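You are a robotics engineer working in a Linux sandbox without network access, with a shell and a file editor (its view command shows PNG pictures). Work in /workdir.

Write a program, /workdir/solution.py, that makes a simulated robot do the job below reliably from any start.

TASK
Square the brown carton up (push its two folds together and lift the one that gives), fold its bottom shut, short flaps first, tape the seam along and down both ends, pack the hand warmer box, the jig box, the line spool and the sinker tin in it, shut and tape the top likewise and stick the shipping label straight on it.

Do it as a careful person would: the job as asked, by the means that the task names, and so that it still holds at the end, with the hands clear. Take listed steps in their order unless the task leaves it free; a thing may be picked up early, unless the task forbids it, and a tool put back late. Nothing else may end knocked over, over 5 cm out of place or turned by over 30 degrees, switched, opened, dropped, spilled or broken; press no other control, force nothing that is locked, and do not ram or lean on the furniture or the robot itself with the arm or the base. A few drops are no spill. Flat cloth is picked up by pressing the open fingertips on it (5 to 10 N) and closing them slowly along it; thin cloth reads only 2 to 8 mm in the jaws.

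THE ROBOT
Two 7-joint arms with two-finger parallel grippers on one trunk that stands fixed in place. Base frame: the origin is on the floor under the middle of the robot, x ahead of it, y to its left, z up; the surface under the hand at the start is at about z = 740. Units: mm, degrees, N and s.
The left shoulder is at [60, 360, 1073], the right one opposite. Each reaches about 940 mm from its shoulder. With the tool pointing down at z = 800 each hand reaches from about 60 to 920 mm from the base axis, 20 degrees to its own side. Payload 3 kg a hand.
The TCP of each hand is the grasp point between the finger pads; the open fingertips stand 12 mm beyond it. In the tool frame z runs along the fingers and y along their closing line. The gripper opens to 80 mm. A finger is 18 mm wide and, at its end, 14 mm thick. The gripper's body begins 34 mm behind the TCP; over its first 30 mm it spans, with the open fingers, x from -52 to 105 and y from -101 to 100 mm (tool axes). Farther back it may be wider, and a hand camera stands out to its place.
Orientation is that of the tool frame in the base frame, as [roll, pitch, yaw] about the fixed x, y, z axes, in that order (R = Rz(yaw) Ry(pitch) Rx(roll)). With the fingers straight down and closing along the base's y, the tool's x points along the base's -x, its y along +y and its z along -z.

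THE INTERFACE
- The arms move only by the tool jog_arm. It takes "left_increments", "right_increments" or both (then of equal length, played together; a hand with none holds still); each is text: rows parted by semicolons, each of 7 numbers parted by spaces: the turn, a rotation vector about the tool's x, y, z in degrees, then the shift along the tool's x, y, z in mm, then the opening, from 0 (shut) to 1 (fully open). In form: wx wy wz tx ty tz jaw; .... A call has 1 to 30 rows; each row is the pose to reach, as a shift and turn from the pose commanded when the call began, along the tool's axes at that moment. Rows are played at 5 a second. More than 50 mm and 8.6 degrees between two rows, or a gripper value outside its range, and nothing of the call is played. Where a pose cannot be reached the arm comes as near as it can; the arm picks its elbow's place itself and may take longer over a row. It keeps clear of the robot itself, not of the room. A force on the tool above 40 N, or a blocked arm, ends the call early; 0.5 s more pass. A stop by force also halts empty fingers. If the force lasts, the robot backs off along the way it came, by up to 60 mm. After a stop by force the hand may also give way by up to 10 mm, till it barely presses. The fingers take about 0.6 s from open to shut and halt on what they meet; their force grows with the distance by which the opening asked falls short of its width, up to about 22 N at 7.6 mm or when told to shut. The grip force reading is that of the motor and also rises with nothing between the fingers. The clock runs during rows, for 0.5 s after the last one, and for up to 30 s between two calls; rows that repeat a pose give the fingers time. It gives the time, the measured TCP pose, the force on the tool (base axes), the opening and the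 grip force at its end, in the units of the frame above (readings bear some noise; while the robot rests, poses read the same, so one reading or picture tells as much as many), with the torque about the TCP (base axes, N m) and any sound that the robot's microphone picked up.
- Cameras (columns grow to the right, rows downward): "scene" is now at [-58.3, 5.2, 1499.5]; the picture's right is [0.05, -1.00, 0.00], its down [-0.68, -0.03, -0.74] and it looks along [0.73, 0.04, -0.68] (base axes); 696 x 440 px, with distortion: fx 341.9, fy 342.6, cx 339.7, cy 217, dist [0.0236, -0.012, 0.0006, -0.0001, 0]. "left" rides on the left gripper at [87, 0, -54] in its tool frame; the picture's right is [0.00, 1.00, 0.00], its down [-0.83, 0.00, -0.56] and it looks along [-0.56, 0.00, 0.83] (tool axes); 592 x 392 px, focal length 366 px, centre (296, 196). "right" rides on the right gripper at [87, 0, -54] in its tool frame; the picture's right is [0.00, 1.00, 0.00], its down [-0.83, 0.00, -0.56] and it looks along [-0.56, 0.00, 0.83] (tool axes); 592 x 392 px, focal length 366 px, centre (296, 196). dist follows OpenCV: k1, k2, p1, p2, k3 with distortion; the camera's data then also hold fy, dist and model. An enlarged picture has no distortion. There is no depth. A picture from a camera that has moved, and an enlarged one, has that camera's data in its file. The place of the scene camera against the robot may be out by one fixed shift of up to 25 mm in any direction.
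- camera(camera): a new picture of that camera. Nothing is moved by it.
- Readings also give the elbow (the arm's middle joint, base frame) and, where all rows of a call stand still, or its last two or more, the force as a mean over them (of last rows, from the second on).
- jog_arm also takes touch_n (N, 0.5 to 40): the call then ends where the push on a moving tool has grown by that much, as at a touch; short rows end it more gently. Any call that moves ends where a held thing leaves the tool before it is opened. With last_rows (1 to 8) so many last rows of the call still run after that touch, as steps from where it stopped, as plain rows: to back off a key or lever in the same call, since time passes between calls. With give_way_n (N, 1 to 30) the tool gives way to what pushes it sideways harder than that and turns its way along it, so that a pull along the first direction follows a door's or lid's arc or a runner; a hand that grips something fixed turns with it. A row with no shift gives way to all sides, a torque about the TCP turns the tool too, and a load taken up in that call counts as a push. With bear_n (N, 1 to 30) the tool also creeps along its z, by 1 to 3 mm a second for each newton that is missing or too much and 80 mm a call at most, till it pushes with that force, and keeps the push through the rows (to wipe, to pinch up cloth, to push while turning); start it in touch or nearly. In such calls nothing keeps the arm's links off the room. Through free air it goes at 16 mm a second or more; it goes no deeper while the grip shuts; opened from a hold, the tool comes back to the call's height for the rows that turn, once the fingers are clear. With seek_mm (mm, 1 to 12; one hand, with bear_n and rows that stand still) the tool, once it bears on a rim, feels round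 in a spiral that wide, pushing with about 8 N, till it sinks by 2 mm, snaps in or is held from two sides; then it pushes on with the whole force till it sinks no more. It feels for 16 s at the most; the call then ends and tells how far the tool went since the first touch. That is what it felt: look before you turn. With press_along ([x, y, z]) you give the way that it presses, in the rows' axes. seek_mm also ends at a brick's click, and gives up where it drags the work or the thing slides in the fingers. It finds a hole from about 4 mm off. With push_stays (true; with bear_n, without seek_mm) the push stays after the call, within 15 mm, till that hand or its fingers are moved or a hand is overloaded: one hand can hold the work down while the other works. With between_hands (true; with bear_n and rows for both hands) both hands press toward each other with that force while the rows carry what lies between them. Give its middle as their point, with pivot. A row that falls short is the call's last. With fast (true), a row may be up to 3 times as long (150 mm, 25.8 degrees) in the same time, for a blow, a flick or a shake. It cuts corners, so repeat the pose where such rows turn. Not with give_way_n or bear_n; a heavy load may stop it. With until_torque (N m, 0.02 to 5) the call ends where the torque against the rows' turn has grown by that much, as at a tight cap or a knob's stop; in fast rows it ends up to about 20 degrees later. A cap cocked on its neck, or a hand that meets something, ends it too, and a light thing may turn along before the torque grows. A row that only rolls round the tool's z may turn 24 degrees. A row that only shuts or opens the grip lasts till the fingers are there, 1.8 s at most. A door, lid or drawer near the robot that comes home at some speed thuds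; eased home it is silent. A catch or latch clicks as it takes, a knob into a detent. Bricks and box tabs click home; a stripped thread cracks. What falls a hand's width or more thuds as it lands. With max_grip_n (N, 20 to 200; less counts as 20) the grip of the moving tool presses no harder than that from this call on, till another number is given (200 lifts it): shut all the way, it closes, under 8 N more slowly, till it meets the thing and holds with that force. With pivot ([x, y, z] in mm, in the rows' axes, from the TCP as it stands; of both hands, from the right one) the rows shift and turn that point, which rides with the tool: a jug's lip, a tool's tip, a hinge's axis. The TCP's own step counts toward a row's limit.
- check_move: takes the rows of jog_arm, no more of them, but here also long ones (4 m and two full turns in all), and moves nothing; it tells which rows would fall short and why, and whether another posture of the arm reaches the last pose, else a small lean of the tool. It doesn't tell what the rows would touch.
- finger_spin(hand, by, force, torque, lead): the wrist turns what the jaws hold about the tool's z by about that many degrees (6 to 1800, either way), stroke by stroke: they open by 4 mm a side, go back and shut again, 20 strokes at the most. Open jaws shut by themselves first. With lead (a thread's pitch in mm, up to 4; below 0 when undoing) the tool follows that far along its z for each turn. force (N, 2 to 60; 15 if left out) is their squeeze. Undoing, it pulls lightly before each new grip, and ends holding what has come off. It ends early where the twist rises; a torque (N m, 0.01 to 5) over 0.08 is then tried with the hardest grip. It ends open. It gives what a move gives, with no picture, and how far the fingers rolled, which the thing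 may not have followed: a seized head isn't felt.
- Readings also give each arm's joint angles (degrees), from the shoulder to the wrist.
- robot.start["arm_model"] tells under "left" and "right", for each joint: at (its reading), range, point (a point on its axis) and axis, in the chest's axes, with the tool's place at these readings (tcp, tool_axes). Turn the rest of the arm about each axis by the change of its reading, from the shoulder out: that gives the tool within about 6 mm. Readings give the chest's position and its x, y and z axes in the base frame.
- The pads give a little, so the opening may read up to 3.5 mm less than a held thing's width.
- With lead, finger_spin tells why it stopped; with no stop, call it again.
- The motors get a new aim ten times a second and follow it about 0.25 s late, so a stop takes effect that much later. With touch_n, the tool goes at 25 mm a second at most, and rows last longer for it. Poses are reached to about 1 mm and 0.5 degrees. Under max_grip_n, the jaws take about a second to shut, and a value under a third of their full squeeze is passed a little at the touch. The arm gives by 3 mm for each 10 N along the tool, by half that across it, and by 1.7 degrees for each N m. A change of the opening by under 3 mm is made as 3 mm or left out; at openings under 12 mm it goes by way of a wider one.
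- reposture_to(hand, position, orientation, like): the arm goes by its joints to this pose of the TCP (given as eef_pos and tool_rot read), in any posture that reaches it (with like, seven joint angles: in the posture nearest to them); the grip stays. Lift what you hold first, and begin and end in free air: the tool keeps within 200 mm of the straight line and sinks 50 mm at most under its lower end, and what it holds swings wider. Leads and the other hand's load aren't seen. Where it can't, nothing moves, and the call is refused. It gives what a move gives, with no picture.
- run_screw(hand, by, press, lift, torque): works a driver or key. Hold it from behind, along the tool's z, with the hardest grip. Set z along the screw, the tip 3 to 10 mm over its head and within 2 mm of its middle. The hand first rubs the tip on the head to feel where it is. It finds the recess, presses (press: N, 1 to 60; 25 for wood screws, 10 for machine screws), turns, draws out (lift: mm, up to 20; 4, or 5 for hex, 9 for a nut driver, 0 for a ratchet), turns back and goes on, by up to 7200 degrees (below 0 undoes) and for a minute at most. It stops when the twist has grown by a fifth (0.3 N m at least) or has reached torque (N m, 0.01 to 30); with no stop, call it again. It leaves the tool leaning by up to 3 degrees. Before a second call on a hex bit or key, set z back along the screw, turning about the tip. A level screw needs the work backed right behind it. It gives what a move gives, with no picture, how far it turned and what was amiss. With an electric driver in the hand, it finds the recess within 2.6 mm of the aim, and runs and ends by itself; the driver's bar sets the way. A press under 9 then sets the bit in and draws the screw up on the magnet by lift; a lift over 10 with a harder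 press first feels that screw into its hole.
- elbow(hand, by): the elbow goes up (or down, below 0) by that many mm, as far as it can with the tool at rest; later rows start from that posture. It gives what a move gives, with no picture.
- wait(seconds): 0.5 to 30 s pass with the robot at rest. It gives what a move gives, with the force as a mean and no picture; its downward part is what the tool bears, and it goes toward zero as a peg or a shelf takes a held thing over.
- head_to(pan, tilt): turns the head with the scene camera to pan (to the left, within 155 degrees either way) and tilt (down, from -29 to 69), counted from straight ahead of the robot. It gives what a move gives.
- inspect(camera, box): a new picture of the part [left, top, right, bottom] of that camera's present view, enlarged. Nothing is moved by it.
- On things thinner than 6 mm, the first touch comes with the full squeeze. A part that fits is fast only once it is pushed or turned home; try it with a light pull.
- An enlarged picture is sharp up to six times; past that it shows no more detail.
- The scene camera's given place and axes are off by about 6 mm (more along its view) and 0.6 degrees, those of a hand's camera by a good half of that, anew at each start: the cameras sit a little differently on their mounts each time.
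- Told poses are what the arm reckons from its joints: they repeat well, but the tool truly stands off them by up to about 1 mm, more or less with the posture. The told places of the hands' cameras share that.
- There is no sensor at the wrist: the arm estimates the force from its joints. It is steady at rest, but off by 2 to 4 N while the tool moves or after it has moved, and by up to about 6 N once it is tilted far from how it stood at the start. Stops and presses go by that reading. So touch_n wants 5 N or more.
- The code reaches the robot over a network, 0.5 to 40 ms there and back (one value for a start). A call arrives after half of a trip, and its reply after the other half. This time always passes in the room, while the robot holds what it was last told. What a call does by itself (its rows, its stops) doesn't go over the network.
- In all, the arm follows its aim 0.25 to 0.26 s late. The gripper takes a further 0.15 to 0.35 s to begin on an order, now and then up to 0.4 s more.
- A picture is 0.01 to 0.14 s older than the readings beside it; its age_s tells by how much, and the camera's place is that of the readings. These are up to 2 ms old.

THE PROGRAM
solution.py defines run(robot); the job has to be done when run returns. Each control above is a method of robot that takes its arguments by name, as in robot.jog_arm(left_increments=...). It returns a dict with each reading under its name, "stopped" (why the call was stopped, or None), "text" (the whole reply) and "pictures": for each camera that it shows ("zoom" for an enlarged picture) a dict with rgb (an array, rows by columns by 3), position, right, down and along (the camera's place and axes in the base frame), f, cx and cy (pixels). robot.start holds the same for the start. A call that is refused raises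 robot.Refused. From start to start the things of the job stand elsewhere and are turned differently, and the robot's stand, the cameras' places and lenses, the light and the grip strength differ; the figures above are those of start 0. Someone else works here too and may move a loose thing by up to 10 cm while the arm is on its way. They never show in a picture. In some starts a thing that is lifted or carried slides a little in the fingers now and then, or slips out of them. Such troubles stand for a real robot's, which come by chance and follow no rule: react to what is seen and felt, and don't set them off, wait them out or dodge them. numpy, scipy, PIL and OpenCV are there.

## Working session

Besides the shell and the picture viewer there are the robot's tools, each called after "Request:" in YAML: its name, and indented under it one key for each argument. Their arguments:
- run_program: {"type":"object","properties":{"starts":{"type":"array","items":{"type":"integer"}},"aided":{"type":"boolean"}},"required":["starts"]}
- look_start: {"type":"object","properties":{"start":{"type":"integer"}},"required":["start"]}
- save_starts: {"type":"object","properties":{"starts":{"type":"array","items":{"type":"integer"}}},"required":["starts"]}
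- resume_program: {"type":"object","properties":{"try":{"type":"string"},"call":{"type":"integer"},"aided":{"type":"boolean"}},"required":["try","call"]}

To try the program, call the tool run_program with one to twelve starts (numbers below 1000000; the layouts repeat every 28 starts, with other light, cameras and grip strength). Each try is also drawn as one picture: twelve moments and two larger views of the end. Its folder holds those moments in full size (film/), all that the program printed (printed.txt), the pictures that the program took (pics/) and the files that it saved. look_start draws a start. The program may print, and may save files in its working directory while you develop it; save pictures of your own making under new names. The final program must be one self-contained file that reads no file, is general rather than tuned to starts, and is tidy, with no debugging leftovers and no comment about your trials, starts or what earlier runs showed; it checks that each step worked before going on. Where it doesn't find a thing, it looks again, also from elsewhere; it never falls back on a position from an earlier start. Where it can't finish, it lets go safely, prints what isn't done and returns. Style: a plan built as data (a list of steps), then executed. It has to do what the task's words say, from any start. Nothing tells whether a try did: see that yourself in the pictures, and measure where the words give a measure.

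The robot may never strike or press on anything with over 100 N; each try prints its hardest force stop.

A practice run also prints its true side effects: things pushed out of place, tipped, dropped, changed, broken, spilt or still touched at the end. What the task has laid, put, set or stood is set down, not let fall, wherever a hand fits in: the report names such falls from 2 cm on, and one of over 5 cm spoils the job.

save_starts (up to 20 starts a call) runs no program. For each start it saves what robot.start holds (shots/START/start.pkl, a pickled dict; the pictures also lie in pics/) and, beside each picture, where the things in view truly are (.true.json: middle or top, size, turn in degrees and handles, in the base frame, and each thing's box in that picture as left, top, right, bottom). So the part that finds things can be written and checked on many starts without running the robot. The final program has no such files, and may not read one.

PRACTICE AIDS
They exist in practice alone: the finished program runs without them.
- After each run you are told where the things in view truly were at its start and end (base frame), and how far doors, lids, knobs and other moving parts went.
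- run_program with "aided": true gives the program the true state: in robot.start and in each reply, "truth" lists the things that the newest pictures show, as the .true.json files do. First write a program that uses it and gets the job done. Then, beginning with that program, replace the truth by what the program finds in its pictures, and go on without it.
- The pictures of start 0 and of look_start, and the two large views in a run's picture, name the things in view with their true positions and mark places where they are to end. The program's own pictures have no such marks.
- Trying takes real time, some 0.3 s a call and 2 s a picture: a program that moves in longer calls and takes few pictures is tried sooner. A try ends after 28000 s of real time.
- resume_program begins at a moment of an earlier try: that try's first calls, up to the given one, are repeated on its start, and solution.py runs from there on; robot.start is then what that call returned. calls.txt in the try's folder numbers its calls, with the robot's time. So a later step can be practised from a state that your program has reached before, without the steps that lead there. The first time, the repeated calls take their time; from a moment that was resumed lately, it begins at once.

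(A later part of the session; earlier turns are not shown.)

Request:
run_program:
  starts: [6]
  aided: true

```text
start 6: the program ran to its end; ended at 534 s after 296 calls; force stops 0; side effects: parcel jigs is still touched; picture: runs/052_start6/film.png
truly, at the start (base frame, mm): hand warmer box middle [706.0, 147.0, 757.0], turned -56.0 degrees; brown carton inside top [655.0, -125.0, 818.0], turned -90.0 degrees; jig box middle [605.0, 282.0, 753.0], turned 141.0 degrees; line spool middle [577.0, 178.0, 752.0], turned -171.0 degrees; sinker tin middle [710.0, 272.0, 754.0], turned -8.0 degrees; shipping label middle [851.0, 89.0, 815.0], turned -100.0 degrees; brown carton back bottom flap middle [611.0, -275.0, 751.0], turned to 0.0 degrees (shut 90.0, open 0.0); brown carton front bottom flap middle [611.0, -125.0, 742.0], turned to 0.0 degrees (shut 90.0, open 0.0); brown carton left bottom flap middle [615.0, -100.0, 748.0], turned to 0.0 degrees (shut 90.0, open 0.0); brown carton back wall middle [700.0, -275.0, 751.0], turned to 178.0 degrees (shut 90.0, open 0.0); brown carton left wall middle [700.0, -100.0, 748.0], turned to 2.0 degrees (shut 90.0, open 0.0); brown carton back top flap middle [789.0, -275.0, 751.0], turned to 0.0 degrees (shut 90.0, open 0.0); brown carton left top flap middle [785.0, -100.0, 748.0], turned to 0.0 degrees (shut 90.0, open 0.0); brown carton front top flap middle [789.0, -125.0, 742.0], turned to 0.0 degrees (shut 90.0, open 0.0); blue tape gun middle [749.0, -461.0, 769.0], turned 6.0 degrees
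truly, at the end (base frame, mm): brown carton middle [701.0, -18.0, 792.0], turned -64.0 degrees; hand warmer box middle [622.0, -5.0, 764.0], turned -133.0 degrees; jig box middle [604.0, 281.0, 883.0], turned 141.0 degrees; line spool middle [577.0, 178.0, 752.0], turned -171.0 degrees; sinker tin middle [710.0, 272.0, 754.0], turned -8.0 degrees; shipping label middle [851.0, 90.0, 815.0], turned -101.0 degrees; brown carton left top flap middle [575.0, 61.0, 866.0], turned to -44.8 degrees (shut 90.0, open 0.0); brown carton left wall middle [588.0, 37.0, 792.0], turned to 88.2 degrees (shut 90.0, open 0.0); brown carton front top flap middle [727.0, -5.0, 868.0], turned to -50.0 degrees (shut 90.0, open 0.0); brown carton left bottom flap middle [606.0, 4.0, 746.0], turned to 89.8 degrees (shut 90.0, open 0.0); brown carton front bottom flap middle [667.0, -35.0, 742.0], turned to 90.1 degrees (shut 90.0, open 0.0); label feeder middle [876.0, 85.0, 777.0], turned -101.0 degrees; brown carton back wall middle [565.0, -90.0, 792.0], turned to 91.8 degrees (shut 90.0, open 0.0); brown carton back top flap middle [539.0, -103.0, 867.0], turned to -50.3 degrees (shut 90.0, open 0.0); brown carton right bottom flap middle [660.0, -112.0, 746.0], turned to 89.8 degrees (shut 90.0, open 0.0); brown carton right wall middle [678.0, -145.0, 792.0], turned to 88.2 degrees (shut 90.0, open 0.0)
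truly, parts that move: brown carton back bottom flap turns from 90 (shut) to 0 (open) degrees: 0 at the start, -2.9 to 90.3 on the way, 90 at the end; brown carton front bottom flap turns from 90 (shut) to 0 (open) degrees: 0 at the start, 0 to 90.3 on the way, 90.1 at the end; brown carton left bottom flap turns from 90 (shut) to 0 (open) degrees: 0 at the start, 0 to 143.4 on the way, 89.8 at the end; brown carton back wall turns from 90 (shut) to 0 (open) degrees: 178 at the start, 45 to 178 on the way, 91.8 at the end; brown carton left wall turns from 90 (shut) to 0 (open) degrees: 2 at the start, 2 to 135.1 on the way, 88.2 at the end; brown carton back top flap turns from 90 (shut) to 0 (open) degrees: 0 at the start, -85.9 to 1.2 on the way, -50.3 at the end; brown carton left top flap turns from 90 (shut) to 0 (open) degrees: 0 at the start, -77.6 to 13.1 on the way, -44.8 at the end; brown carton front top flap turns from 90 (shut) to 0 (open) degrees: 0 at the start, -85.8 to 1 on the way, -50 at the end
  C 703 -115 89 2 0 -0 -0 -0  in=655,-125,818/-90
  C 700 -126 90 0 -1 -0 -0 -0 err [-0.4 -1. ] 0.4 in=655,-125,818/-90
0 find the things @0 23s
1 choose a place to work @31 2s [635. -60.] 122
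  C 690 -126 83 92 0 1 -1 1 err [0.8 0.9] -0.8 in=645,-122,818/-96
2 square the carton up @31 48s
  C 632 -55 121 92 1 -0 -0 -0 err [ 2.3 -2.2] -0.3 in=630,-52,911/-59
3 stand it bottom up @71 19s
  C 632 -54 120 92 0 88 -1 88 err [ 1.7 -2.9] -1.5 in=630,-52,911/-58
4 fold the short bottom flaps @92 29s
  C 632 -54 121 92 54 86 58 88 err [ 1.3 -1.7] -0.7 in=631,-52,911/-58
5 fold the long bottom flaps @112 24s
  C 633 -54 122 92 90 90 90 90 err [ 0.8 -2.5] -0.5 in=632,-51,911/-58
6 tape the bottom @125 77s rip rip, rip rip, rip, rip snap
  C 643 -107 96 92 90 90 90 90 err [-0.7 -4.7] 0.6 in=689,-98,819/-85
7 lay it on its side @177 24s
  C 635 -59 121 89 1 7 1 2 err [ 1.5 -2.5] 0.1 in=633,-57,748/-59
8 stand it upright @204 19s
  C 632 -56 120 88 1 -48 0 -47 err [ 0.8 -2.5] -0.6 in=631,-53,748/-59
9 bend the short top flaps apart @225 20s
  C 633 -55 116 89 -51 -48 -52 -46 err [ 0.6 -3.3] 0.1 in=632,-52,748/-64
10 bend the long top flaps apart @243 19s
  C 633 -55 116 89 -52 -48 -52 -47 err [ 0.6 -3.6] 0.2 in=632,-52,748/-64
11 pack the hand warmer box @257 23s
  TROUBLE #296 pack the jig box the poses are out of reach
```

View /workdir/runs/052_start6/film.png

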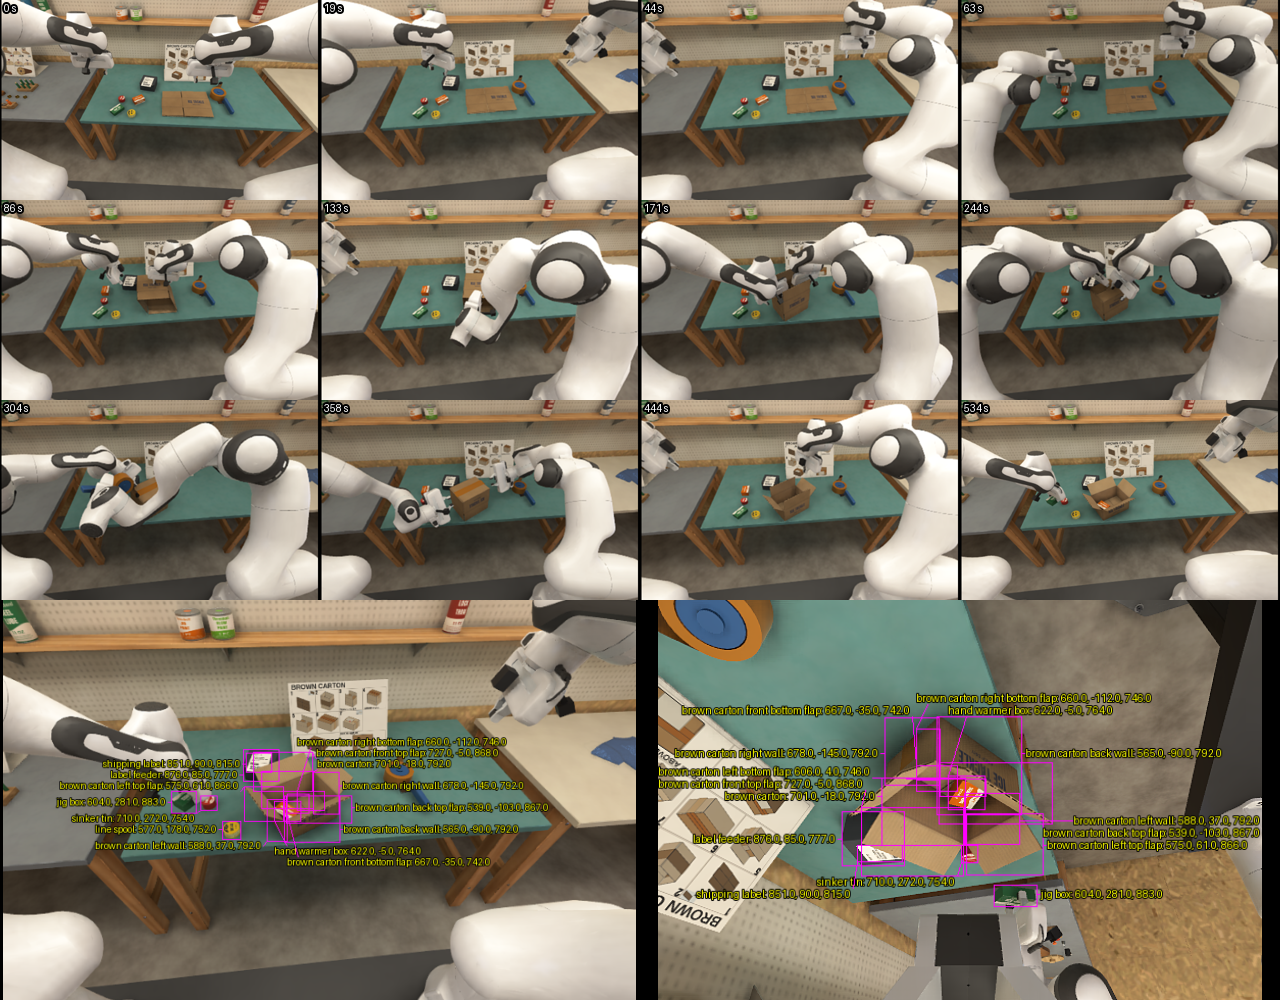

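```bash
cd /workdir/runs/052_start6; ls . pics | head -80 | tr '\n' ' '; sed -n '/STEP 11/,$p' log.txt | cut -c1-230
```

```text
.: calls.txt film film.png log.txt pics printed.txt solution.py state0.pkl state1.pkl state10.pkl state11.pkl state12.pkl state2.pkl state3.pkl state4.pkl state5.pkl state6.pkl state7.pkl state8.pkl state9.pkl  pics: 000_left.json 000_left.png 000_right.json 000_right.png 000_scene.json 000_scene.png 008_scene.json 008_scene.png 009_zoom.json 009_zoom.png 010_zoom.json 010_zoom.png 011_zoom.json 011_zoom.png 012_zoom.json 012_zoom.png 017_left.json 017_left.png 022_left.json 022_left.png 028_right.json 028_right.png 033_right.json 033_right.png 037_right.json 037_right.png 042_left.json 042_left.png 057_left.json 057_left.png 065_zoom.json 065_zoom.png 085_zoom.json 085_zoom.png 086_zoom.json 086_zoom.png 087_zoom.json 087_zoom.png 095_zoom.json 095_zoom.png 096_zoom.json 096_zoom.png 097_zoom.json 097_zoom.png 110_zoom.json 110_zoom.png 111_zoom.json 111_zoom.png 112_zoom.json 112_zoom.png 120_zoom.json 120_zoom.png 121_zoom.json 121_zoom.png 122_zoom.json 122_zoom.png 134_zoom.json # STEP 11 pack the hand warmer box
258 t483 jog l4 q-2,-31,-8,132,16,75,-82 | L 467,383,1199 F-0,2,-0 g76 R 466,-463,1198 F1,1,-1 g0 | 
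259 t485 rep l q4,10,-7,99,10,69,-39 d1 | L 682,360,1120 F1,2,0 g76 R 466,-464,1198 F1,2,-0 g0 | 
260 t487 rep l q10,50,-6,67,5,63,4 d0 | L 819,278,904 F-1,2,-1 g76 R 467,-463,1198 F2,2,-1 g0 | 
261 t0 cam {'camera': 'left'} |  | taken
# SEEN hand warmer box [-2.2  0.5  0. ] 0.0
262 t489 jog l4 q10,58,-5,66,6,56,4 | L 820,278,814 F-2,0,0 g76 R 467,-463,1198 F2,1,-0 g0 | 
263 t491 jog l1 q9,63,-5,64,6,54,4 | L 820,278,774 F-2,0,2 g76 R 466,-463,1198 F1,1,-0 g0 | 
264 t492 jog l4 q9,63,-5,64,6,54,4 | L 820,278,774 F-2,0,2 g51 R 467,-463,1198 F1,1,-0 g0 | 
265 t494 jog l4 q9,60,-5,65,5,55,4 | L 820,279,804 F-0,1,-0 g51 R 467,-463,1198 F1,2,-1 g0 | 
266 t495 jog l4 q10,51,-6,66,5,64,4 | L 820,278,903 F-0,2,-2 g51 R 467,-463,1198 F1,2,-0 g0 | 
267 t497 rep l q-5,48,22,66,-12,71,-25 d1 | L 797,234,952 F1,3,-2 g51 R 467,-463,1198 F1,2,-1 g0 | 
268 t498 rep l q-20,45,50,66,-29,79,-55 d0 | L 786,218,1071 F-0,2,0 g51 R 467,-463,1198 F0,2,-1 g0 | 
269 t500 rep l q2,62,68,71,-69,106,-68 d4 | L 623,-14,957 F-0,2,-1 g51 R 467,-463,1198 F1,0,1 g0 | 
270 t0 ins {'camera': 'scene', 'box': [220, 133, 441, 302]} |  | 2.62 times; it has an f, cx and cy of its own
271 t0 ins {'camera': 'left', 'box': [0, 0, 592, 392]} |  | 1.00 times; it has an f, cx and cy of its own
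272 t0 ins {'camera': 'right', 'box': [103, 52, 473, 337]} |  | 1.38 times; it has an f, cx and cy of its own
273 t502 jog l6 q4,67,59,73,-70,96,-65 | L 623,-15,847 F-0,2,0 g51 R 467,-463,1198 F1,1,0 g0 | 
274 t505 jog l14 q5,70,57,72,-70,93,-64 | L 622,-14,807 F-1,1,-1 g51 R 467,-463,1198 F1,1,0 g0 | 
275 t507 jog l4 q5,70,57,72,-70,93,-64 | L 622,-14,807 F-1,1,1 g64 R 467,-463,1198 F1,1,0 g0 | 
276 t509 jog l5 q4,66,60,73,-69,96,-66 | L 622,-15,857 F0,0,-0 g64 R 467,-463,1198 F1,1,-0 g0 | 
277 t510 jog l2 q3,61,63,72,-66,102,-68 | L 622,-14,937 F-1,1,1 g64 R 466,-463,1198 F1,1,0 g0 | 
278 t511 rep l q23,45,37,61,-26,100,-31 d1 | L 550,-108,1037 F-0,1,0 g64 R 466,-463,1198 F0,2,-0 g0 | 
279 t513 rep l q30,43,14,63,-1,94,10 d0 | L 572,-86,1011 F0,0,-2 g64 R 467,-463,1198 F0,1,-1 g0 | 
280 t515 rep l q37,40,-9,65,24,89,52 d0 | L 626,-58,1034 F-1,2,1 g64 R 467,-463,1198 F-0,2,-1 g0 | 
281 t0 cam {'camera': 'left'} |  | taken
282 t516 rep l q33,15,-16,88,17,83,11 d1 | L 632,113,1150 F-0,1,0 g64 R 467,-462,1198 F0,2,-0 g0 | 
283 t518 rep l q29,-10,-22,110,10,78,-30 d3 | L 568,276,1209 F-0,2,-0 g64 R 467,-463,1197 F1,2,0 g0 | 
284 t520 rep l q24,-36,-28,133,3,73,-71 d1 | L 466,383,1199 F0,2,-0 g64 R 467,-462,1198 F1,1,1 g0 | 
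285 t0 ins {'camera': 'scene', 'box': [220, 133, 441, 302]} |  | 2.62 times; it has an f, cx and cy of its own
286 t0 ins {'camera': 'left', 'box': [121, 64, 479, 339]} |  | 1.43 times; it has an f, cx and cy of its own
287 t0 ins {'camera': 'right', 'box': [102, 52, 472, 337]} |  | 1.38 times; it has an f, cx and cy of its own
#   C 633 -55 116 89 -52 -48 -52 -47 err [ 0.6 -3.6] 0.2 in=632,-52,748/-64
# STEP 12 pack the jig box
288 t522 jog l4 q25,-36,-29,133,2,73,-71 | L 467,383,1198 F1,2,-0 g74 R 467,-463,1198 F1,1,1 g0 | 
289 t524 rep l q-10,-5,12,129,-14,58,-41 d1 | L 563,372,1043 F-1,2,1 g74 R 466,-463,1198 F1,2,-1 g0 | 
290 t526 rep l q-45,25,53,126,-30,42,-11 d2 | L 604,283,896 F0,3,-0 g74 R 466,-463,1198 F0,2,0 g0 | 
291 t0 cam {'camera': 'left'} |  | taken
# SEEN jig box [-1.5 -0.3  0. ] -0.3
292 t527 jog l4 q-33,35,39,124,-40,34,-4 | L 604,282,806 F0,-0,1 g74 R 466,-463,1198 F0,1,-0 g0 | 
293 t529 jog l1 q-30,40,35,122,-45,31,-1 | L 604,282,766 F-0,0,0 g74 R 466,-463,1198 F0,2,0 g0 | 
294 t531 jog l4 q-30,40,35,122,-45,31,-1 | L 604,282,766 F0,0,0 g49 R 467,-463,1198 F0,2,0 g0 | 
295 t532 jog l4 q-32,36,38,124,-41,33,-3 | L 603,282,796 F1,2,-1 g49 R 467,-463,1198 F0,2,0 g0 | 
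296 t534 jog l4 q-43,24,51,126,-28,42,-12 | L 603,282,896 F-2,1,-1 g49 R 467,-463,1198 F0,2,-0 g0 | 
# TROUBLE the poses are out of reach
```

```bash
cd /workdir/runs/052_start6; grep -n "REFUSED\|SEEN" log.txt | cut -c1-150 | head -40; sed -n 28,36p calls.txt | cut -c1-120; grep -c . calls.txt; sed -n '/STEP 6/,/STEP 7/p' log.txt | grep jog | cut -c1-200
```

```text
10:# SEEN hand warmer box [ 7.8 14.5  0. ] -0.4
11:# SEEN jig box [ 6.6 16.2  0. ] -0.7
12:# SEEN line spool [ 4.6 15.3  0. ] 0.5
13:# SEEN sinker tin [ 8.  16.7  0. ] 0.3
14:# SEEN shipping label [ 9.7 12.8  0. ] -0.7
39:# SEEN hand warmer box [-1.   1.4  0. ] -0.7
40:# SEEN jig box [-1.9  1.3  0. ] -0.7
41:# SEEN line spool [-3.   0.8  0. ] 0.1
42:# SEEN sinker tin [-2.3  2.3  0. ] 0.2
43:# SEEN tape gun [-0.1  0.4  0. ] 0.4
44:# SEEN shipping label [-0.6  1.9  0. ] -0.3
52:# SEEN hand warmer box [-1.3  1.3  0. ] -0.3
62:# SEEN hand warmer box [-2.  2.  0.] 0.0
66:# SEEN hand warmer box [-2.8  0.5  0. ] 0.1
157:# SEEN tape gun [0.3 4.5 0. ] 0.3
198:# SEEN tape gun [-0.1  1.4  0. ] 0.4
202:# SEEN tape gun [-0.   3.6  0. ] 0.3
302:# SEEN hand warmer box [-2.2  0.5  0. ] 0.0
335:# SEEN jig box [-1.5 -0.3  0. ] -0.3
28 33.1 s camera
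29 34.7 s reposture_to
30 36.3 s reposture_to
31 36.3 s camera
32 44.2 s jog_arm
33 45.9 s reposture_to
34 47.5 s reposture_to
35 47.5 s camera
36 49.0 s jog_arm
296
126 t256 jog r4 q9,-29,-26,128,8,77,-86 | L 466,383,1198 F0,3,0 g80 R 466,-463,1199 F0,0,-0 g48 | 
130 t261 jog r5 q-66,58,51,111,-95,18,-137 | L 466,383,1198 F-0,1,-1 g80 R 704,-479,818 F1,3,-0 g48 | 
131 t264 jog r1 q-64,63,48,107,-101,17,-133 | L 466,383,1198 F-0,2,-1 g80 R 704,-479,777 F1,2,0 g48 | 
132 t265 jog r4 q-64,63,48,107,-102,17,-133 | L 466,383,1198 F-0,2,-1 g80 R 704,-479,776 F0,2,0 g22 | 
133 t267 jog r4 q-66,59,50,110,-97,18,-136 | L 467,383,1198 F-0,3,-1 g80 R 704,-479,806 F0,3,-4 g22 | 
134 t268 jog r4 q-74,50,62,117,-80,22,-147 | L 466,383,1198 F-2,3,-1 g80 R 703,-479,906 F1,4,-5 g22 | 
135 t271 jog l4 q-2,-31,-8,132,16,75,-83 r4 q-74,50,62,116,-80,22,-147 | L 467,383,1198 F-2,3,-1 g48 R 703,-479,906 F1,3,-5 g22 | 
144 t283 jog l6 q-1,24,35,116,-11,30,-20 | L 599,1,946 F0,1,5 g48 R 718,-208,1083 F1,2,-5 g22 | 
145 t284 jog l4 q0,25,34,116,-12,28,-19 | L 599,1,932 F-1,1,11 g47 R 718,-208,1083 F1,2,-5 g22 | 
146 t285 jog r2 q-63,56,81,117,-114,19,54 | L 600,2,932 F1,1,10 g47 R 703,-186,1063 F2,3,-5 g22 | 
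147 t287 jog r7 q-63,55,83,119,-118,22,59 | L 599,1,932 F0,1,10 g47 R 691,-166,1064 F5,-1,-4 g22 | heard: rip
148 t292 jog r23 q-63,48,90,121,-108,24,60 | L 599,1,932 F1,1,9 g48 R 659,-115,1122 F2,2,3 g22 | heard: rip, rip
149 t293 jog l4 q-2,22,35,116,-10,32,-20 | L 598,3,958 F1,2,0 g48 R 659,-114,1122 F2,1,4 g22 | 
150 t296 jog l13 q-36,61,71,98,-15,54,-129 | L 650,40,964 F-1,2,1 g0 R 659,-114,1122 F1,2,5 g22 | 
151 t298 jog l3 q-35,62,70,98,-16,53,-129 | L 650,40,947 F-2,1,-0 g0 R 659,-114,1122 F2,2,4 g22 | 
152 t299 jog l6 q-35,63,69,98,-16,52,-130 | L 650,40,936 F-3,6,14 g0 R 659,-114,1122 F2,2,3 g22 | 
153 t304 jog r22 q4,35,66,117,-119,81,58 | L 651,40,936 F-2,5,14 g0 R 491,161,1043 F2,6,2 g22 | heard: rip, rip, rip
154 t308 jog r15 q8,40,62,117,-123,83,63 | L 651,40,936 F-1,4,13 g0 R 487,168,993 F0,5,-4 g22 | 
155 t311 jog r14 q-17,34,77,122,-118,62,75 | L 651,40,936 F-1,4,13 g0 R 518,116,1043 F0,7,-5 g22 | heard: snap
156 t314 jog r13 q-1,37,70,117,-117,73,70 | L 651,40,936 F-1,2,13 g0 R 489,166,1027 F2,3,-4 g22 | 
157 t316 jog l4 q-31,59,73,77,-12,73,-129 | L 710,76,1069 F0,1,0 g0 R 489,166,1028 F2,4,-4 g22 | 
167 t335 jog r5 q-64,57,47,110,-94,15,-137 | L 466,383,1198 F-1,0,-1 g0 R 703,-484,808 F-0,3,-4 g22 | 
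168 t337 jog r1 q-61,60,44,106,-100,13,-132 | L 466,383,1198 F-1,1,-1 g0 R 704,-484,777 F0,2,-2 g22 | 
169 t338 jog r4 q-61,60,44,107,-98,13,-134 | L 466,383,1198 F-1,1,-1 g0 R 703,-484,776 F0,2,-1 g48 | 
170 t339 jog r3 q-64,56,48,111,-91,15,-139 | L 467,383,1198 F-1,1,-0 g0 R 703,-484,816 F1,2,-2 g48 | 
171 t341 jog r3 q-77,46,65,118,-70,23,-155 | L 467,383,1198 F-0,2,1 g0 R 703,-484,947 F-0,2,-1 g48 | 
```

```bash
cd /workdir; cat mont.py; ls runs/052_start6/pics/*.png | xargs -n1 basename | tr '\n' ' '
```

```text
import sys,glob,os
from PIL import Image,ImageDraw
# usage: mont.py out cols scale files...
out,cols,sc=sys.argv[1],int(sys.argv[2]),float(sys.argv[3]); fs=sys.argv[4:]
ims=[Image.open(f).convert('RGB') for f in fs]
ims=[i.resize((int(i.width*sc),int(i.height*sc)),Image.LANCZOS) for i in ims]
w=max(i.width for i in ims); h=max(i.height for i in ims)
W=Image.new('RGB',(w*cols,h*((len(ims)+cols-1)//cols)))
for k,(i,f) in enumerate(zip(ims,fs)):
    d=ImageDraw.Draw(i); d.rectangle([0,0,130,12],fill='black'); d.text((1,0),os.path.basename(f),fill='yellow')
    W.paste(i,(k%cols*w,k//cols*h))
W.save(out)
000_left.png 000_right.png 000_scene.png 008_scene.png 009_zoom.png 010_zoom.png 011_zoom.png 012_zoom.png 017_left.png 022_left.png 028_right.png 033_right.png 037_right.png 042_left.png 057_left.png 065_zoom.png 085_zoom.png 086_zoom.png 087_zoom.png 095_zoom.png 096_zoom.png 097_zoom.png 110_zoom.png 111_zoom.png 112_zoom.png 120_zoom.png 121_zoom.png 122_zoom.png 134_zoom.png 135_zoom.png 136_zoom.png 140_zoom.png 149_zoom.png 150_zoom.png 151_zoom.png 156_right.png 170_zoom.png 171_zoom.png 204_right.png 207_zoom.png 208_zoom.png 209_zoom.png 217_zoom.png 218_zoom.png 219_zoom.png 236_zoom.png 237_zoom.png 238_zoom.png 244_zoom.png 245_zoom.png 246_zoom.png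 258_zoom.png 259_zoom.png 260_zoom.png 267_zoom.png 268_zoom.png 269_zoom.png 278_zoom.png 279_zoom.png 280_zoom.png 284_zoom.png 293_zoom.png 294_zoom.png 295_zoom.png 299_left.png 309_zoom.png 310_zoom.png 311_zoom.png 320_left.png 324_zoom.png 325_zoom.png 326_zoom.png 331_left.png 
```

```bash
cd /workdir/runs/052_start6/pics; python /workdir/mont.py /workdir/pics/m.png 3 0.8 207_zoom.png 208_zoom.png 209_zoom.png 236_zoom.png 237_zoom.png 238_zoom.png 170_zoom.png 171_zoom.png 320_left.png
```

```text
(no output)
```

View /workdir/pics/m.png

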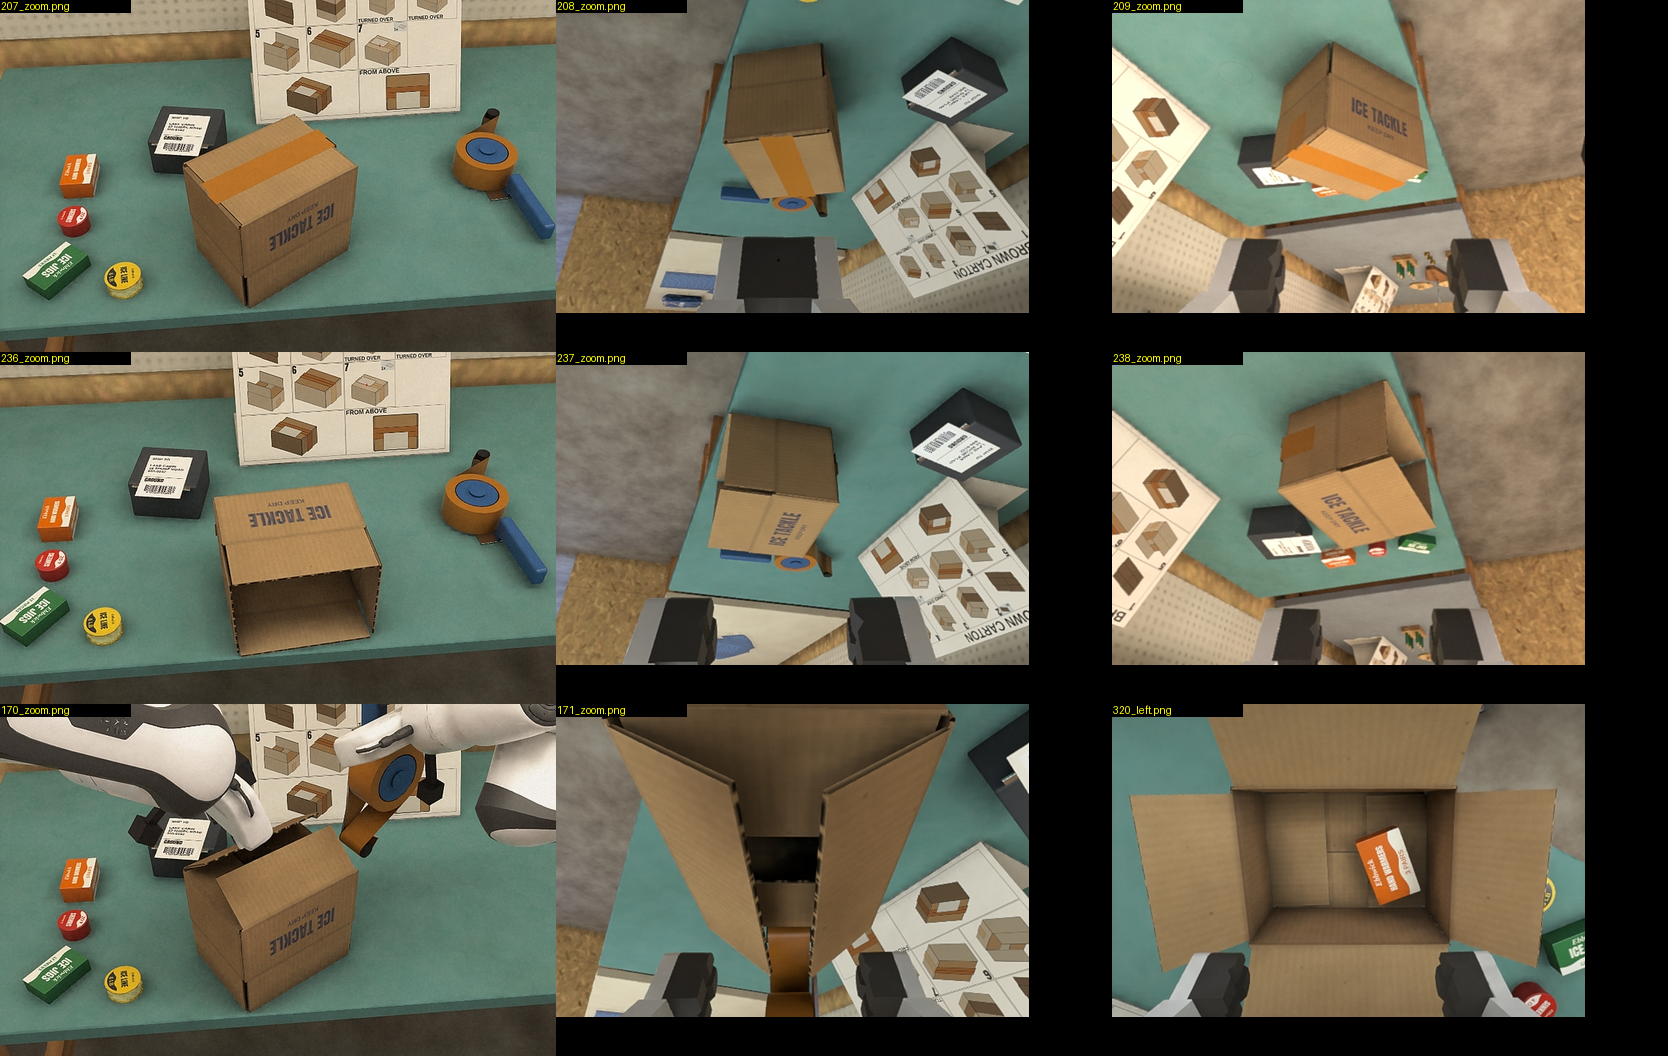

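```bash
cd /workdir/runs/052_start6/pics; python - <<'E'
from PIL import Image,ImageEnhance
cr=[('207_zoom',(210,120,470,390)),('208_zoom',(180,30,400,260)),('236_zoom',(230,140,400,330)),('237_zoom',(170,50,390,270)),('238_zoom',(190,20,420,250)),('258_zoom',(200,100,500,400)),('259_zoom',(150,0,450,300)),('260_zoom',(150,0,450,300))]
W=Image.new('RGB',(1600,800))
for k,(n,b) in enumerate(cr):
    i=Image.open(n+'.png').convert('RGB').crop(b).resize((400,400),Image.LANCZOS); i=ImageEnhance.Brightness(i).enhance(1.6); W.paste(i,(k%4*400,k//4*400))
W.save('/workdir/pics/m.png')
E
```

```text
(no output)
```

View /workdir/pics/m.png

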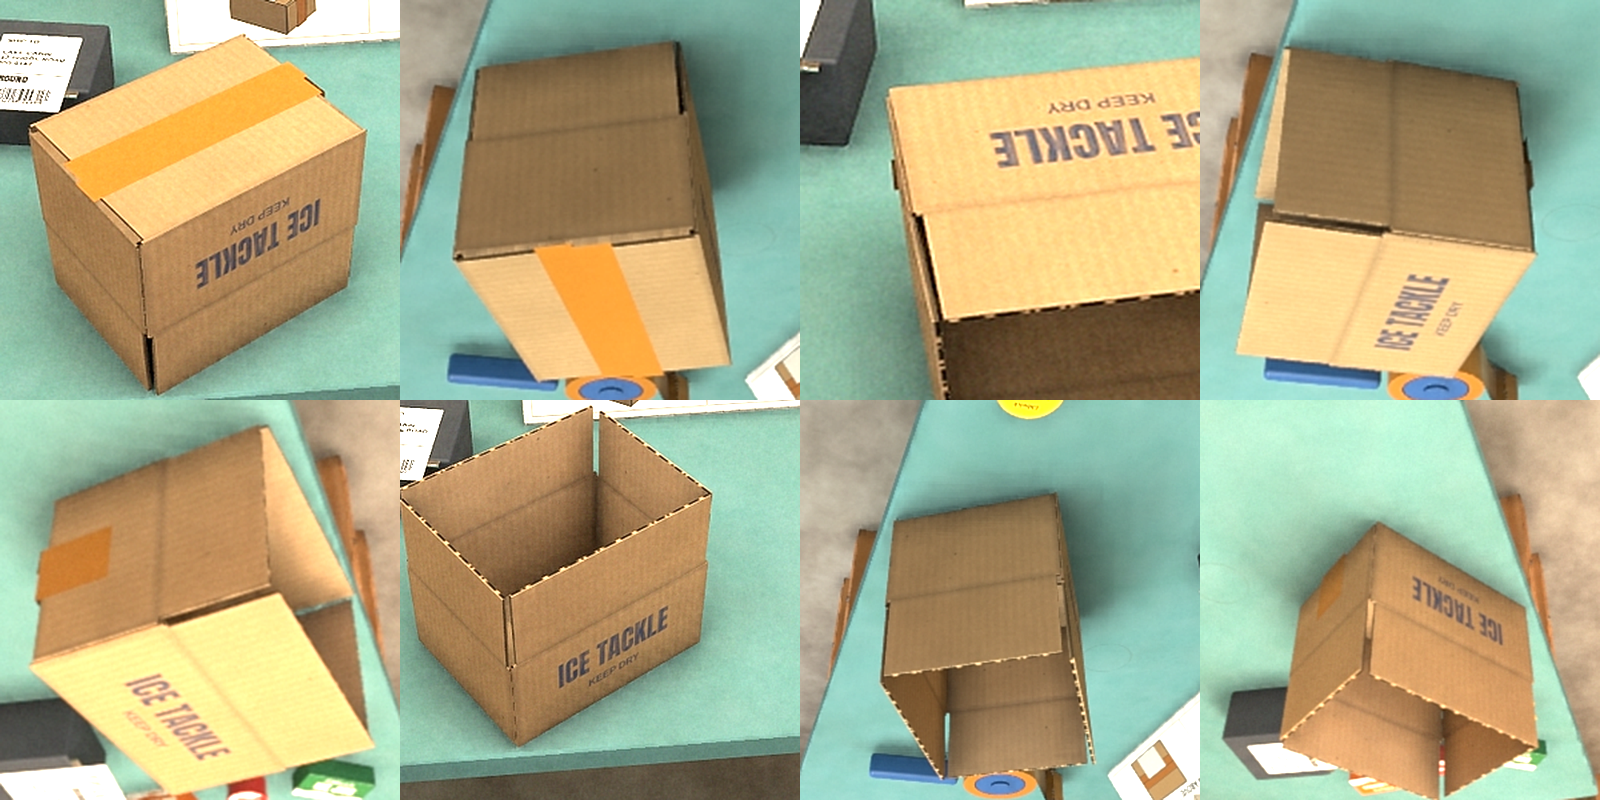

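```bash
cd /workdir/runs; for d in $(grep -l snap */log.txt 2>/dev/null | tail -8); do echo $d; grep -B3 -A1 snap $d | cut -c1-170; done; grep -l "snap" */printed.txt | tr '\n' ' '
```

```text
040_start6/log.txt
52 jog_arm {'right_increments': 3} | L 562,330,1094 F-2,-0,2 T8,-12,-4 g48/0 R 555,48,1050 F1,4,-4 T6,6,-40 g22/41 | 
53 jog_arm {'right_increments': 7} | L 562,330,1094 F-2,-0,2 T10,-9,-3 g48/0 R 541,79,1050 F2,2,-5 T8,5,-16 g22/41 | 
54 inspect {'camera': 'scene', 'box': [330, 161, 447, 236]} |  | 5.89 times; it has an f, cx and cy of its own
55 jog_arm {'right_increments': 9} | L 562,330,1094 F-1,0,1 T-2,-3,-3 g48/0 R 533,98,1180 F2,4,-5 T-2,11,-35 g22/41 | heard: snap
56 inspect {'camera': 'scene', 'box': [330, 161, 447, 236]} |  | 5.89 times; it has an f, cx and cy of its own
042_start6/log.txt
65 jog_arm {'right_increments': 8} | L 640,12,937 F-0,1,8 T-22,-25,25 g0/28 R 459,116,993 F0,5,-4 T18,39,-34 g22/41 | heard: rip
66 inspect {'camera': 'scene', 'box': [319, 160, 437, 236]} |  | 5.82 times; it has an f, cx and cy of its own
67 jog_arm {'right_increments': 6} | L 640,12,937 F1,0,8 T-20,-29,26 g0/28 R 478,92,1022 F1,6,-6 T16,24,-49 g22/41 | heard: rip
68 jog_arm {'right_increments': 4} | L 640,12,937 F1,1,8 T-23,-24,27 g0/28 R 492,76,1037 F0,6,-5 T25,44,-38 g22/41 | heard: snap
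69 jog_arm {'right_increments': 4} | L 640,12,937 F1,1,8 T-23,-25,28 g0/28 R 502,62,1047 F-2,5,-2 T25,79,-29 g22/41 | 
047_start6/log.txt
76 t213 jog l6 q-32,64,69,98,-18,49,-126 | L 653,16,936 F-4,6,13 g0 R 669,-140,1122 F1,3,2 g22 | 
77 t218 jog r22 q-3,28,69,124,-119,74,61 | L 653,16,936 F-3,5,12 g0 R 488,130,1045 F1,7,2 g22 | heard: rip, rip, rip, rip
78 t222 jog r15 q2,35,64,124,-124,79,65 | L 653,15,936 F-1,4,14 g0 R 484,136,993 F-0,6,-5 g22 | 
79 t225 jog r13 q-25,28,80,127,-118,54,77 | L 653,15,936 F-1,3,13 g0 R 518,85,1044 F-1,8,-3 g22 | heard: snap
80 t228 jog r13 q-9,31,72,124,-118,66,73 | L 653,15,936 F-1,3,13 g0 R 486,133,1029 F4,4,-4 g22 | 
052_start6/log.txt
152 t299 jog l6 q-35,63,69,98,-16,52,-130 | L 650,40,936 F-3,6,14 g0 R 659,-114,1122 F2,2,3 g22 | 
153 t304 jog r22 q4,35,66,117,-119,81,58 | L 651,40,936 F-2,5,14 g0 R 491,161,1043 F2,6,2 g22 | heard: rip, rip, rip
154 t308 jog r15 q8,40,62,117,-123,83,63 | L 651,40,936 F-1,4,13 g0 R 487,168,993 F0,5,-4 g22 | 
155 t311 jog r14 q-17,34,77,122,-118,62,75 | L 651,40,936 F-1,4,13 g0 R 518,116,1043 F0,7,-5 g22 | heard: snap
156 t314 jog r13 q-1,37,70,117,-117,73,70 | L 651,40,936 F-1,2,13 g0 R 489,166,1027 F2,3,-4 g22 | 
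040_start6/printed.txt 042_start6/printed.txt 047_start6/printed.txt 052_start6/printed.txt 
```

```bash
cd /workdir/runs; sed -n '/^5[0-9] /,$p' 042_start6/log.txt | grep -v inspect | cut -c1-170 | head -24; ls 042_start6/pics/*.png 047_start6/pics/*.png | xargs -n1 basename | tr '\n' ' '; grep -n "def " 042_start6/solution.py | tail -12; sed -n '/^def run/,$p' 042_start6/solution.py | head -70
```

```text
50 reposture_to {'hand': 'right', 'position': [752.3751948596381, -313.152266740424, 1105.5903260226407], 'orientation': [-134.37253890184968, 20.227256638812108, -80.019
51 reposture_to {'hand': 'right', 'position': [756.8428220315736, -239.3723161617558, 1150.78576841318], 'orientation': [-170.62514325814615, 57.65276441250266, -132.0597
52 jog_arm {'right_increments': 5} | L 596,-36,932 F-1,1,12 T-4,8,18 g48/0 R 728,-206,1066 F2,2,-4 T-22,33,-21 g22/41 | 
53 jog_arm {'right_increments': 7} | L 596,-36,932 F-1,2,12 T-11,4,17 g48/0 R 712,-187,1068 F6,-0,-6 T-54,-38,-21 g22/41 | heard: rip
55 jog_arm {'right_increments': 8} | L 596,-36,932 F-0,2,12 T-13,10,12 g48/0 R 712,-186,1108 F3,-1,-4 T-47,-4,-22 g22/41 | heard: rip
56 jog_arm {'right_increments': 7} | L 596,-36,932 F0,2,11 T-14,7,12 g48/0 R 708,-182,1122 F2,3,-5 T-12,32,-16 g22/41 | 
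57 jog_arm {'right_increments': 8} | L 596,-36,932 F-0,2,11 T-15,9,10 g48/0 R 673,-140,1122 F1,2,3 T9,20,-13 g22/41 | heard: rip
58 jog_arm {'left_increments': 4} | L 596,-36,958 F-0,2,0 T-17,3,-20 g48/0 R 673,-140,1122 F1,2,4 T-17,22,-17 g22/41 | 
59 jog_arm {'left_increments': 13} | L 640,12,963 F0,2,-0 T-17,-21,13 g0/28 R 673,-140,1122 F2,3,4 T-10,37,-19 g22/41 | 
60 jog_arm {'left_increments': 3} | L 639,12,946 F-1,2,-0 T-19,-44,29 g0/27 R 673,-140,1122 F2,2,4 T-9,30,-9 g22/41 | 
61 jog_arm {'left_increments': 5} | L 640,12,937 F-3,3,8 T-22,-20,25 g0/28 R 673,-140,1122 F2,3,2 T19,32,-7 g22/41 | 
63 jog_arm {'right_increments': 22} | L 640,12,937 F1,0,7 T-33,-33,27 g0/28 R 463,109,1044 F-1,6,-1 T-30,-18,-30 g22/42 | heard: rip, rip, rip, rip
64 jog_arm {'right_increments': 7} | L 640,12,937 F0,0,7 T-24,-28,24 g0/28 R 460,114,1041 F2,3,-5 T6,19,-24 g22/41 | 
65 jog_arm {'right_increments': 8} | L 640,12,937 F-0,1,8 T-22,-25,25 g0/28 R 459,116,993 F0,5,-4 T18,39,-34 g22/41 | heard: rip
67 jog_arm {'right_increments': 6} | L 640,12,937 F1,0,8 T-20,-29,26 g0/28 R 478,92,1022 F1,6,-6 T16,24,-49 g22/41 | heard: rip
68 jog_arm {'right_increments': 4} | L 640,12,937 F1,1,8 T-23,-24,27 g0/28 R 492,76,1037 F0,6,-5 T25,44,-38 g22/41 | heard: snap
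69 jog_arm {'right_increments': 4} | L 640,12,937 F1,1,8 T-23,-25,28 g0/28 R 502,62,1047 F-2,5,-2 T25,79,-29 g22/41 | 
70 jog_arm {'right_increments': 4} | L 641,12,937 F2,0,8 T-26,-25,25 g0/28 R 514,48,1054 F-3,7,-3 T62,75,-15 g22/41 | 
71 jog_arm {'right_increments': 18} | L 640,12,937 F2,1,9 T-17,-19,14 g0/28 R 463,111,1030 F2,5,-6 T-7,23,-46 g22/41 | 
73 jog_arm {'right_increments': 8} | L 640,12,937 F2,1,10 T-8,-22,14 g0/28 R 452,124,1113 F2,2,-5 T8,20,-31 g22/41 | right hand out of reach, approached as far as the arm
74 jog_arm {'left_increments': 5} | L 647,96,1018 F-1,2,-1 T-17,-18,30 g0/28 R 453,123,1113 F1,3,-5 T4,21,-42 g22/41 | 
026_zoom.png 042_scene.png 043_zoom.png 070_zoom.png 092_zoom.png 102_zoom.png 106_zoom.png 113_zoom.png 000_left.png 000_right.png 000_scene.png 023_scene.png 024_zoom.png 070_zoom.png 121_zoom.png 158_zoom.png 404:    def go(*ps,**kw): b.both([p[0] for p in ps],[p[1] for p in ps],**kw)
409:def longs(b,W,a,z0):
411:    def at(th,gap=0,up=0):
414:    def go(*ps,**kw): b.both([p[0] for p in ps],[p[1] for p in ps],**kw)
420:def hold(top,t,s,lean,sidelean,yaw,off=0):
424:def up(pose,d): return (pose[0]+Z*d,pose[1])
425:def take_gun(b,g,yaw,boxes):
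431:def leave_gun(b,g,yaw,boxes):
435:def tape(b,W,a,z0):
440:    def at(s,z,ps,n=(0,0),F=0):
443:    def show(tag,pic=False):
464:def run(robot):
def run(robot):
    b=Bot(robot); W=A(640,-90)
    b.both([(A(500,330,1100),)],[(b.cmd['right'][0]+A(-60,-60,80),None,0.5)])
    stand(b,A(691,-129,818.5),83,W,128,866)
    W,a=find(b,A(*W,866)); print(W,a)
    shorts(b,W,a,919); longs(b,W,a,919)
    W,a=find(b,A(*W,866)); print(W,a)
    take_gun(b,(749,-461),6,[FEEDER,cbox(W,a,965)])
    tape(b,W,a,919)
```

```bash
cd /workdir/runs; sed -n '435,463p' 042_start6/solution.py; python /workdir/mont.py /workdir/pics/m.png 3 0.75 042_start6/pics/{070,092,102,106,113}_zoom.png 047_start6/pics/121_zoom.png
```

```text
def tape(b,W,a,z0):
    top=A(*W,z0); t=rot(Z,a)@X; f=np.cross(t,Z); boxes=[FEEDER,cbox(W,a,z0+45)]
    h1=hold(top,t,60,8,0,0); h2=hold(top,t,65,30,34,-90,57)
    b.move('left',(None,None,0.6)); travel(b,'left',up(h1,85),h1,up(h1,30),up(h2,30),h2,boxes=boxes)
    b.move('left',up(h1,10),step=15); b.move('left',up(h1,-6),step=4); b.st('hold')
    def at(s,z,ps,n=(0,0),F=0):
        p,R=G.at(top+t*s+Z*z,ps,t); force=(t*n[0]+Z*n[1])*F; arm=top+t*s+Z*z-p
        return p+force*0.22+np.cross(np.cross(arm,force),arm)*2.97e-5,R
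    def show(tag,pic=False):
        p,R=b.pose('right'); Rg=R@G.R.T; ro=p-Rg@G.T+Rg@ROLLER-top; F=A(*b.last['right_contact_force']); FL=A(*b.last['left_contact_force'])
        snd=[l[7:] for l in b.last['text'].split('\n') if 'hear' in l]
        print(tag,'ro %.1f %.1f F %.1f %.1f L %.0f %.0f'%(ro@t,ro[2],F@t,F[2],FL@t,FL[2]),*snd,*((angles(zoom_at(b,top,170)),np.round(b.last['right_joint angles'])) if pic else ())); return ro@t
    P0,P1=-5,-62
    seq=[(-180,40,P0),(-130,-45,P0),(-115,-45,P0),(-115,0,P0),(-100,12,P0),(-50,12,P0),(0,12,-20),(40,12,-35),(70,12,-48),(100,12,P1),(115,0,P1),(115,-50,P1),(115,-50,-35)]
    travel(b,'right',*[at(*s) for s in seq],boxes=boxes,load=GUNLOAD)
    b.move('right',at(-135,-45,P0),step=20); b.move('right',at(-115.5,-45,P0,(1,0),6),step=4); s0=show('wall',True)
    top=top+t*(s0+115.5)
    b.move('right',*[at(-115.5,z,P0,(1,0),5) for z in np.linspace(-45,-4,8)]); show('up')
    b.move('right',*[at(-103.5-12*cd(k),12*sd(k),P0,(cd(k),-sd(k)),3) for k in np.linspace(0,90,7)]); show('corner')
    b.move('right',*[at(s,12,P0,(0,-1),8) for s in np.linspace(-98,-50,8)]); show('top')
    b.move('left',up(h1,25),step=10); b.move('left',(*up(h2,25),0)); b.move('left',up(h2,8),step=8); b.move('left',up(h2,-6),step=3); show('moved',True)
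    b.move('right',*[at(s,12,np.interp(s,[-50,100],[P0,P1]),(0,-1),7) for s in np.linspace(-50,100,22)]); show('end')
    b.move('right',*[at(103.5+12*sd(k),12*cd(k),P1,(-sd(k),-cd(k)),4) for k in np.linspace(0,90,7)]); show('corner')
    b.move('right',*[at(115.5,z,P1,(-1,0),5) for z in np.linspace(-5,-48,8)]); show('down',True)
    for ps in (-50,-42,-36,-30):
        b.move('right',at(115.5,-48,ps,(-1,0),4),turn=2); show(ps)
    b.move('right',at(150,-48,-45),step=5); show('off',True)
    b.move('right',at(170,60,-45),step=15); show('away')
    b.move('left',up(h2,40),(h2[0]+Z*80+f*60+t*60,))
```

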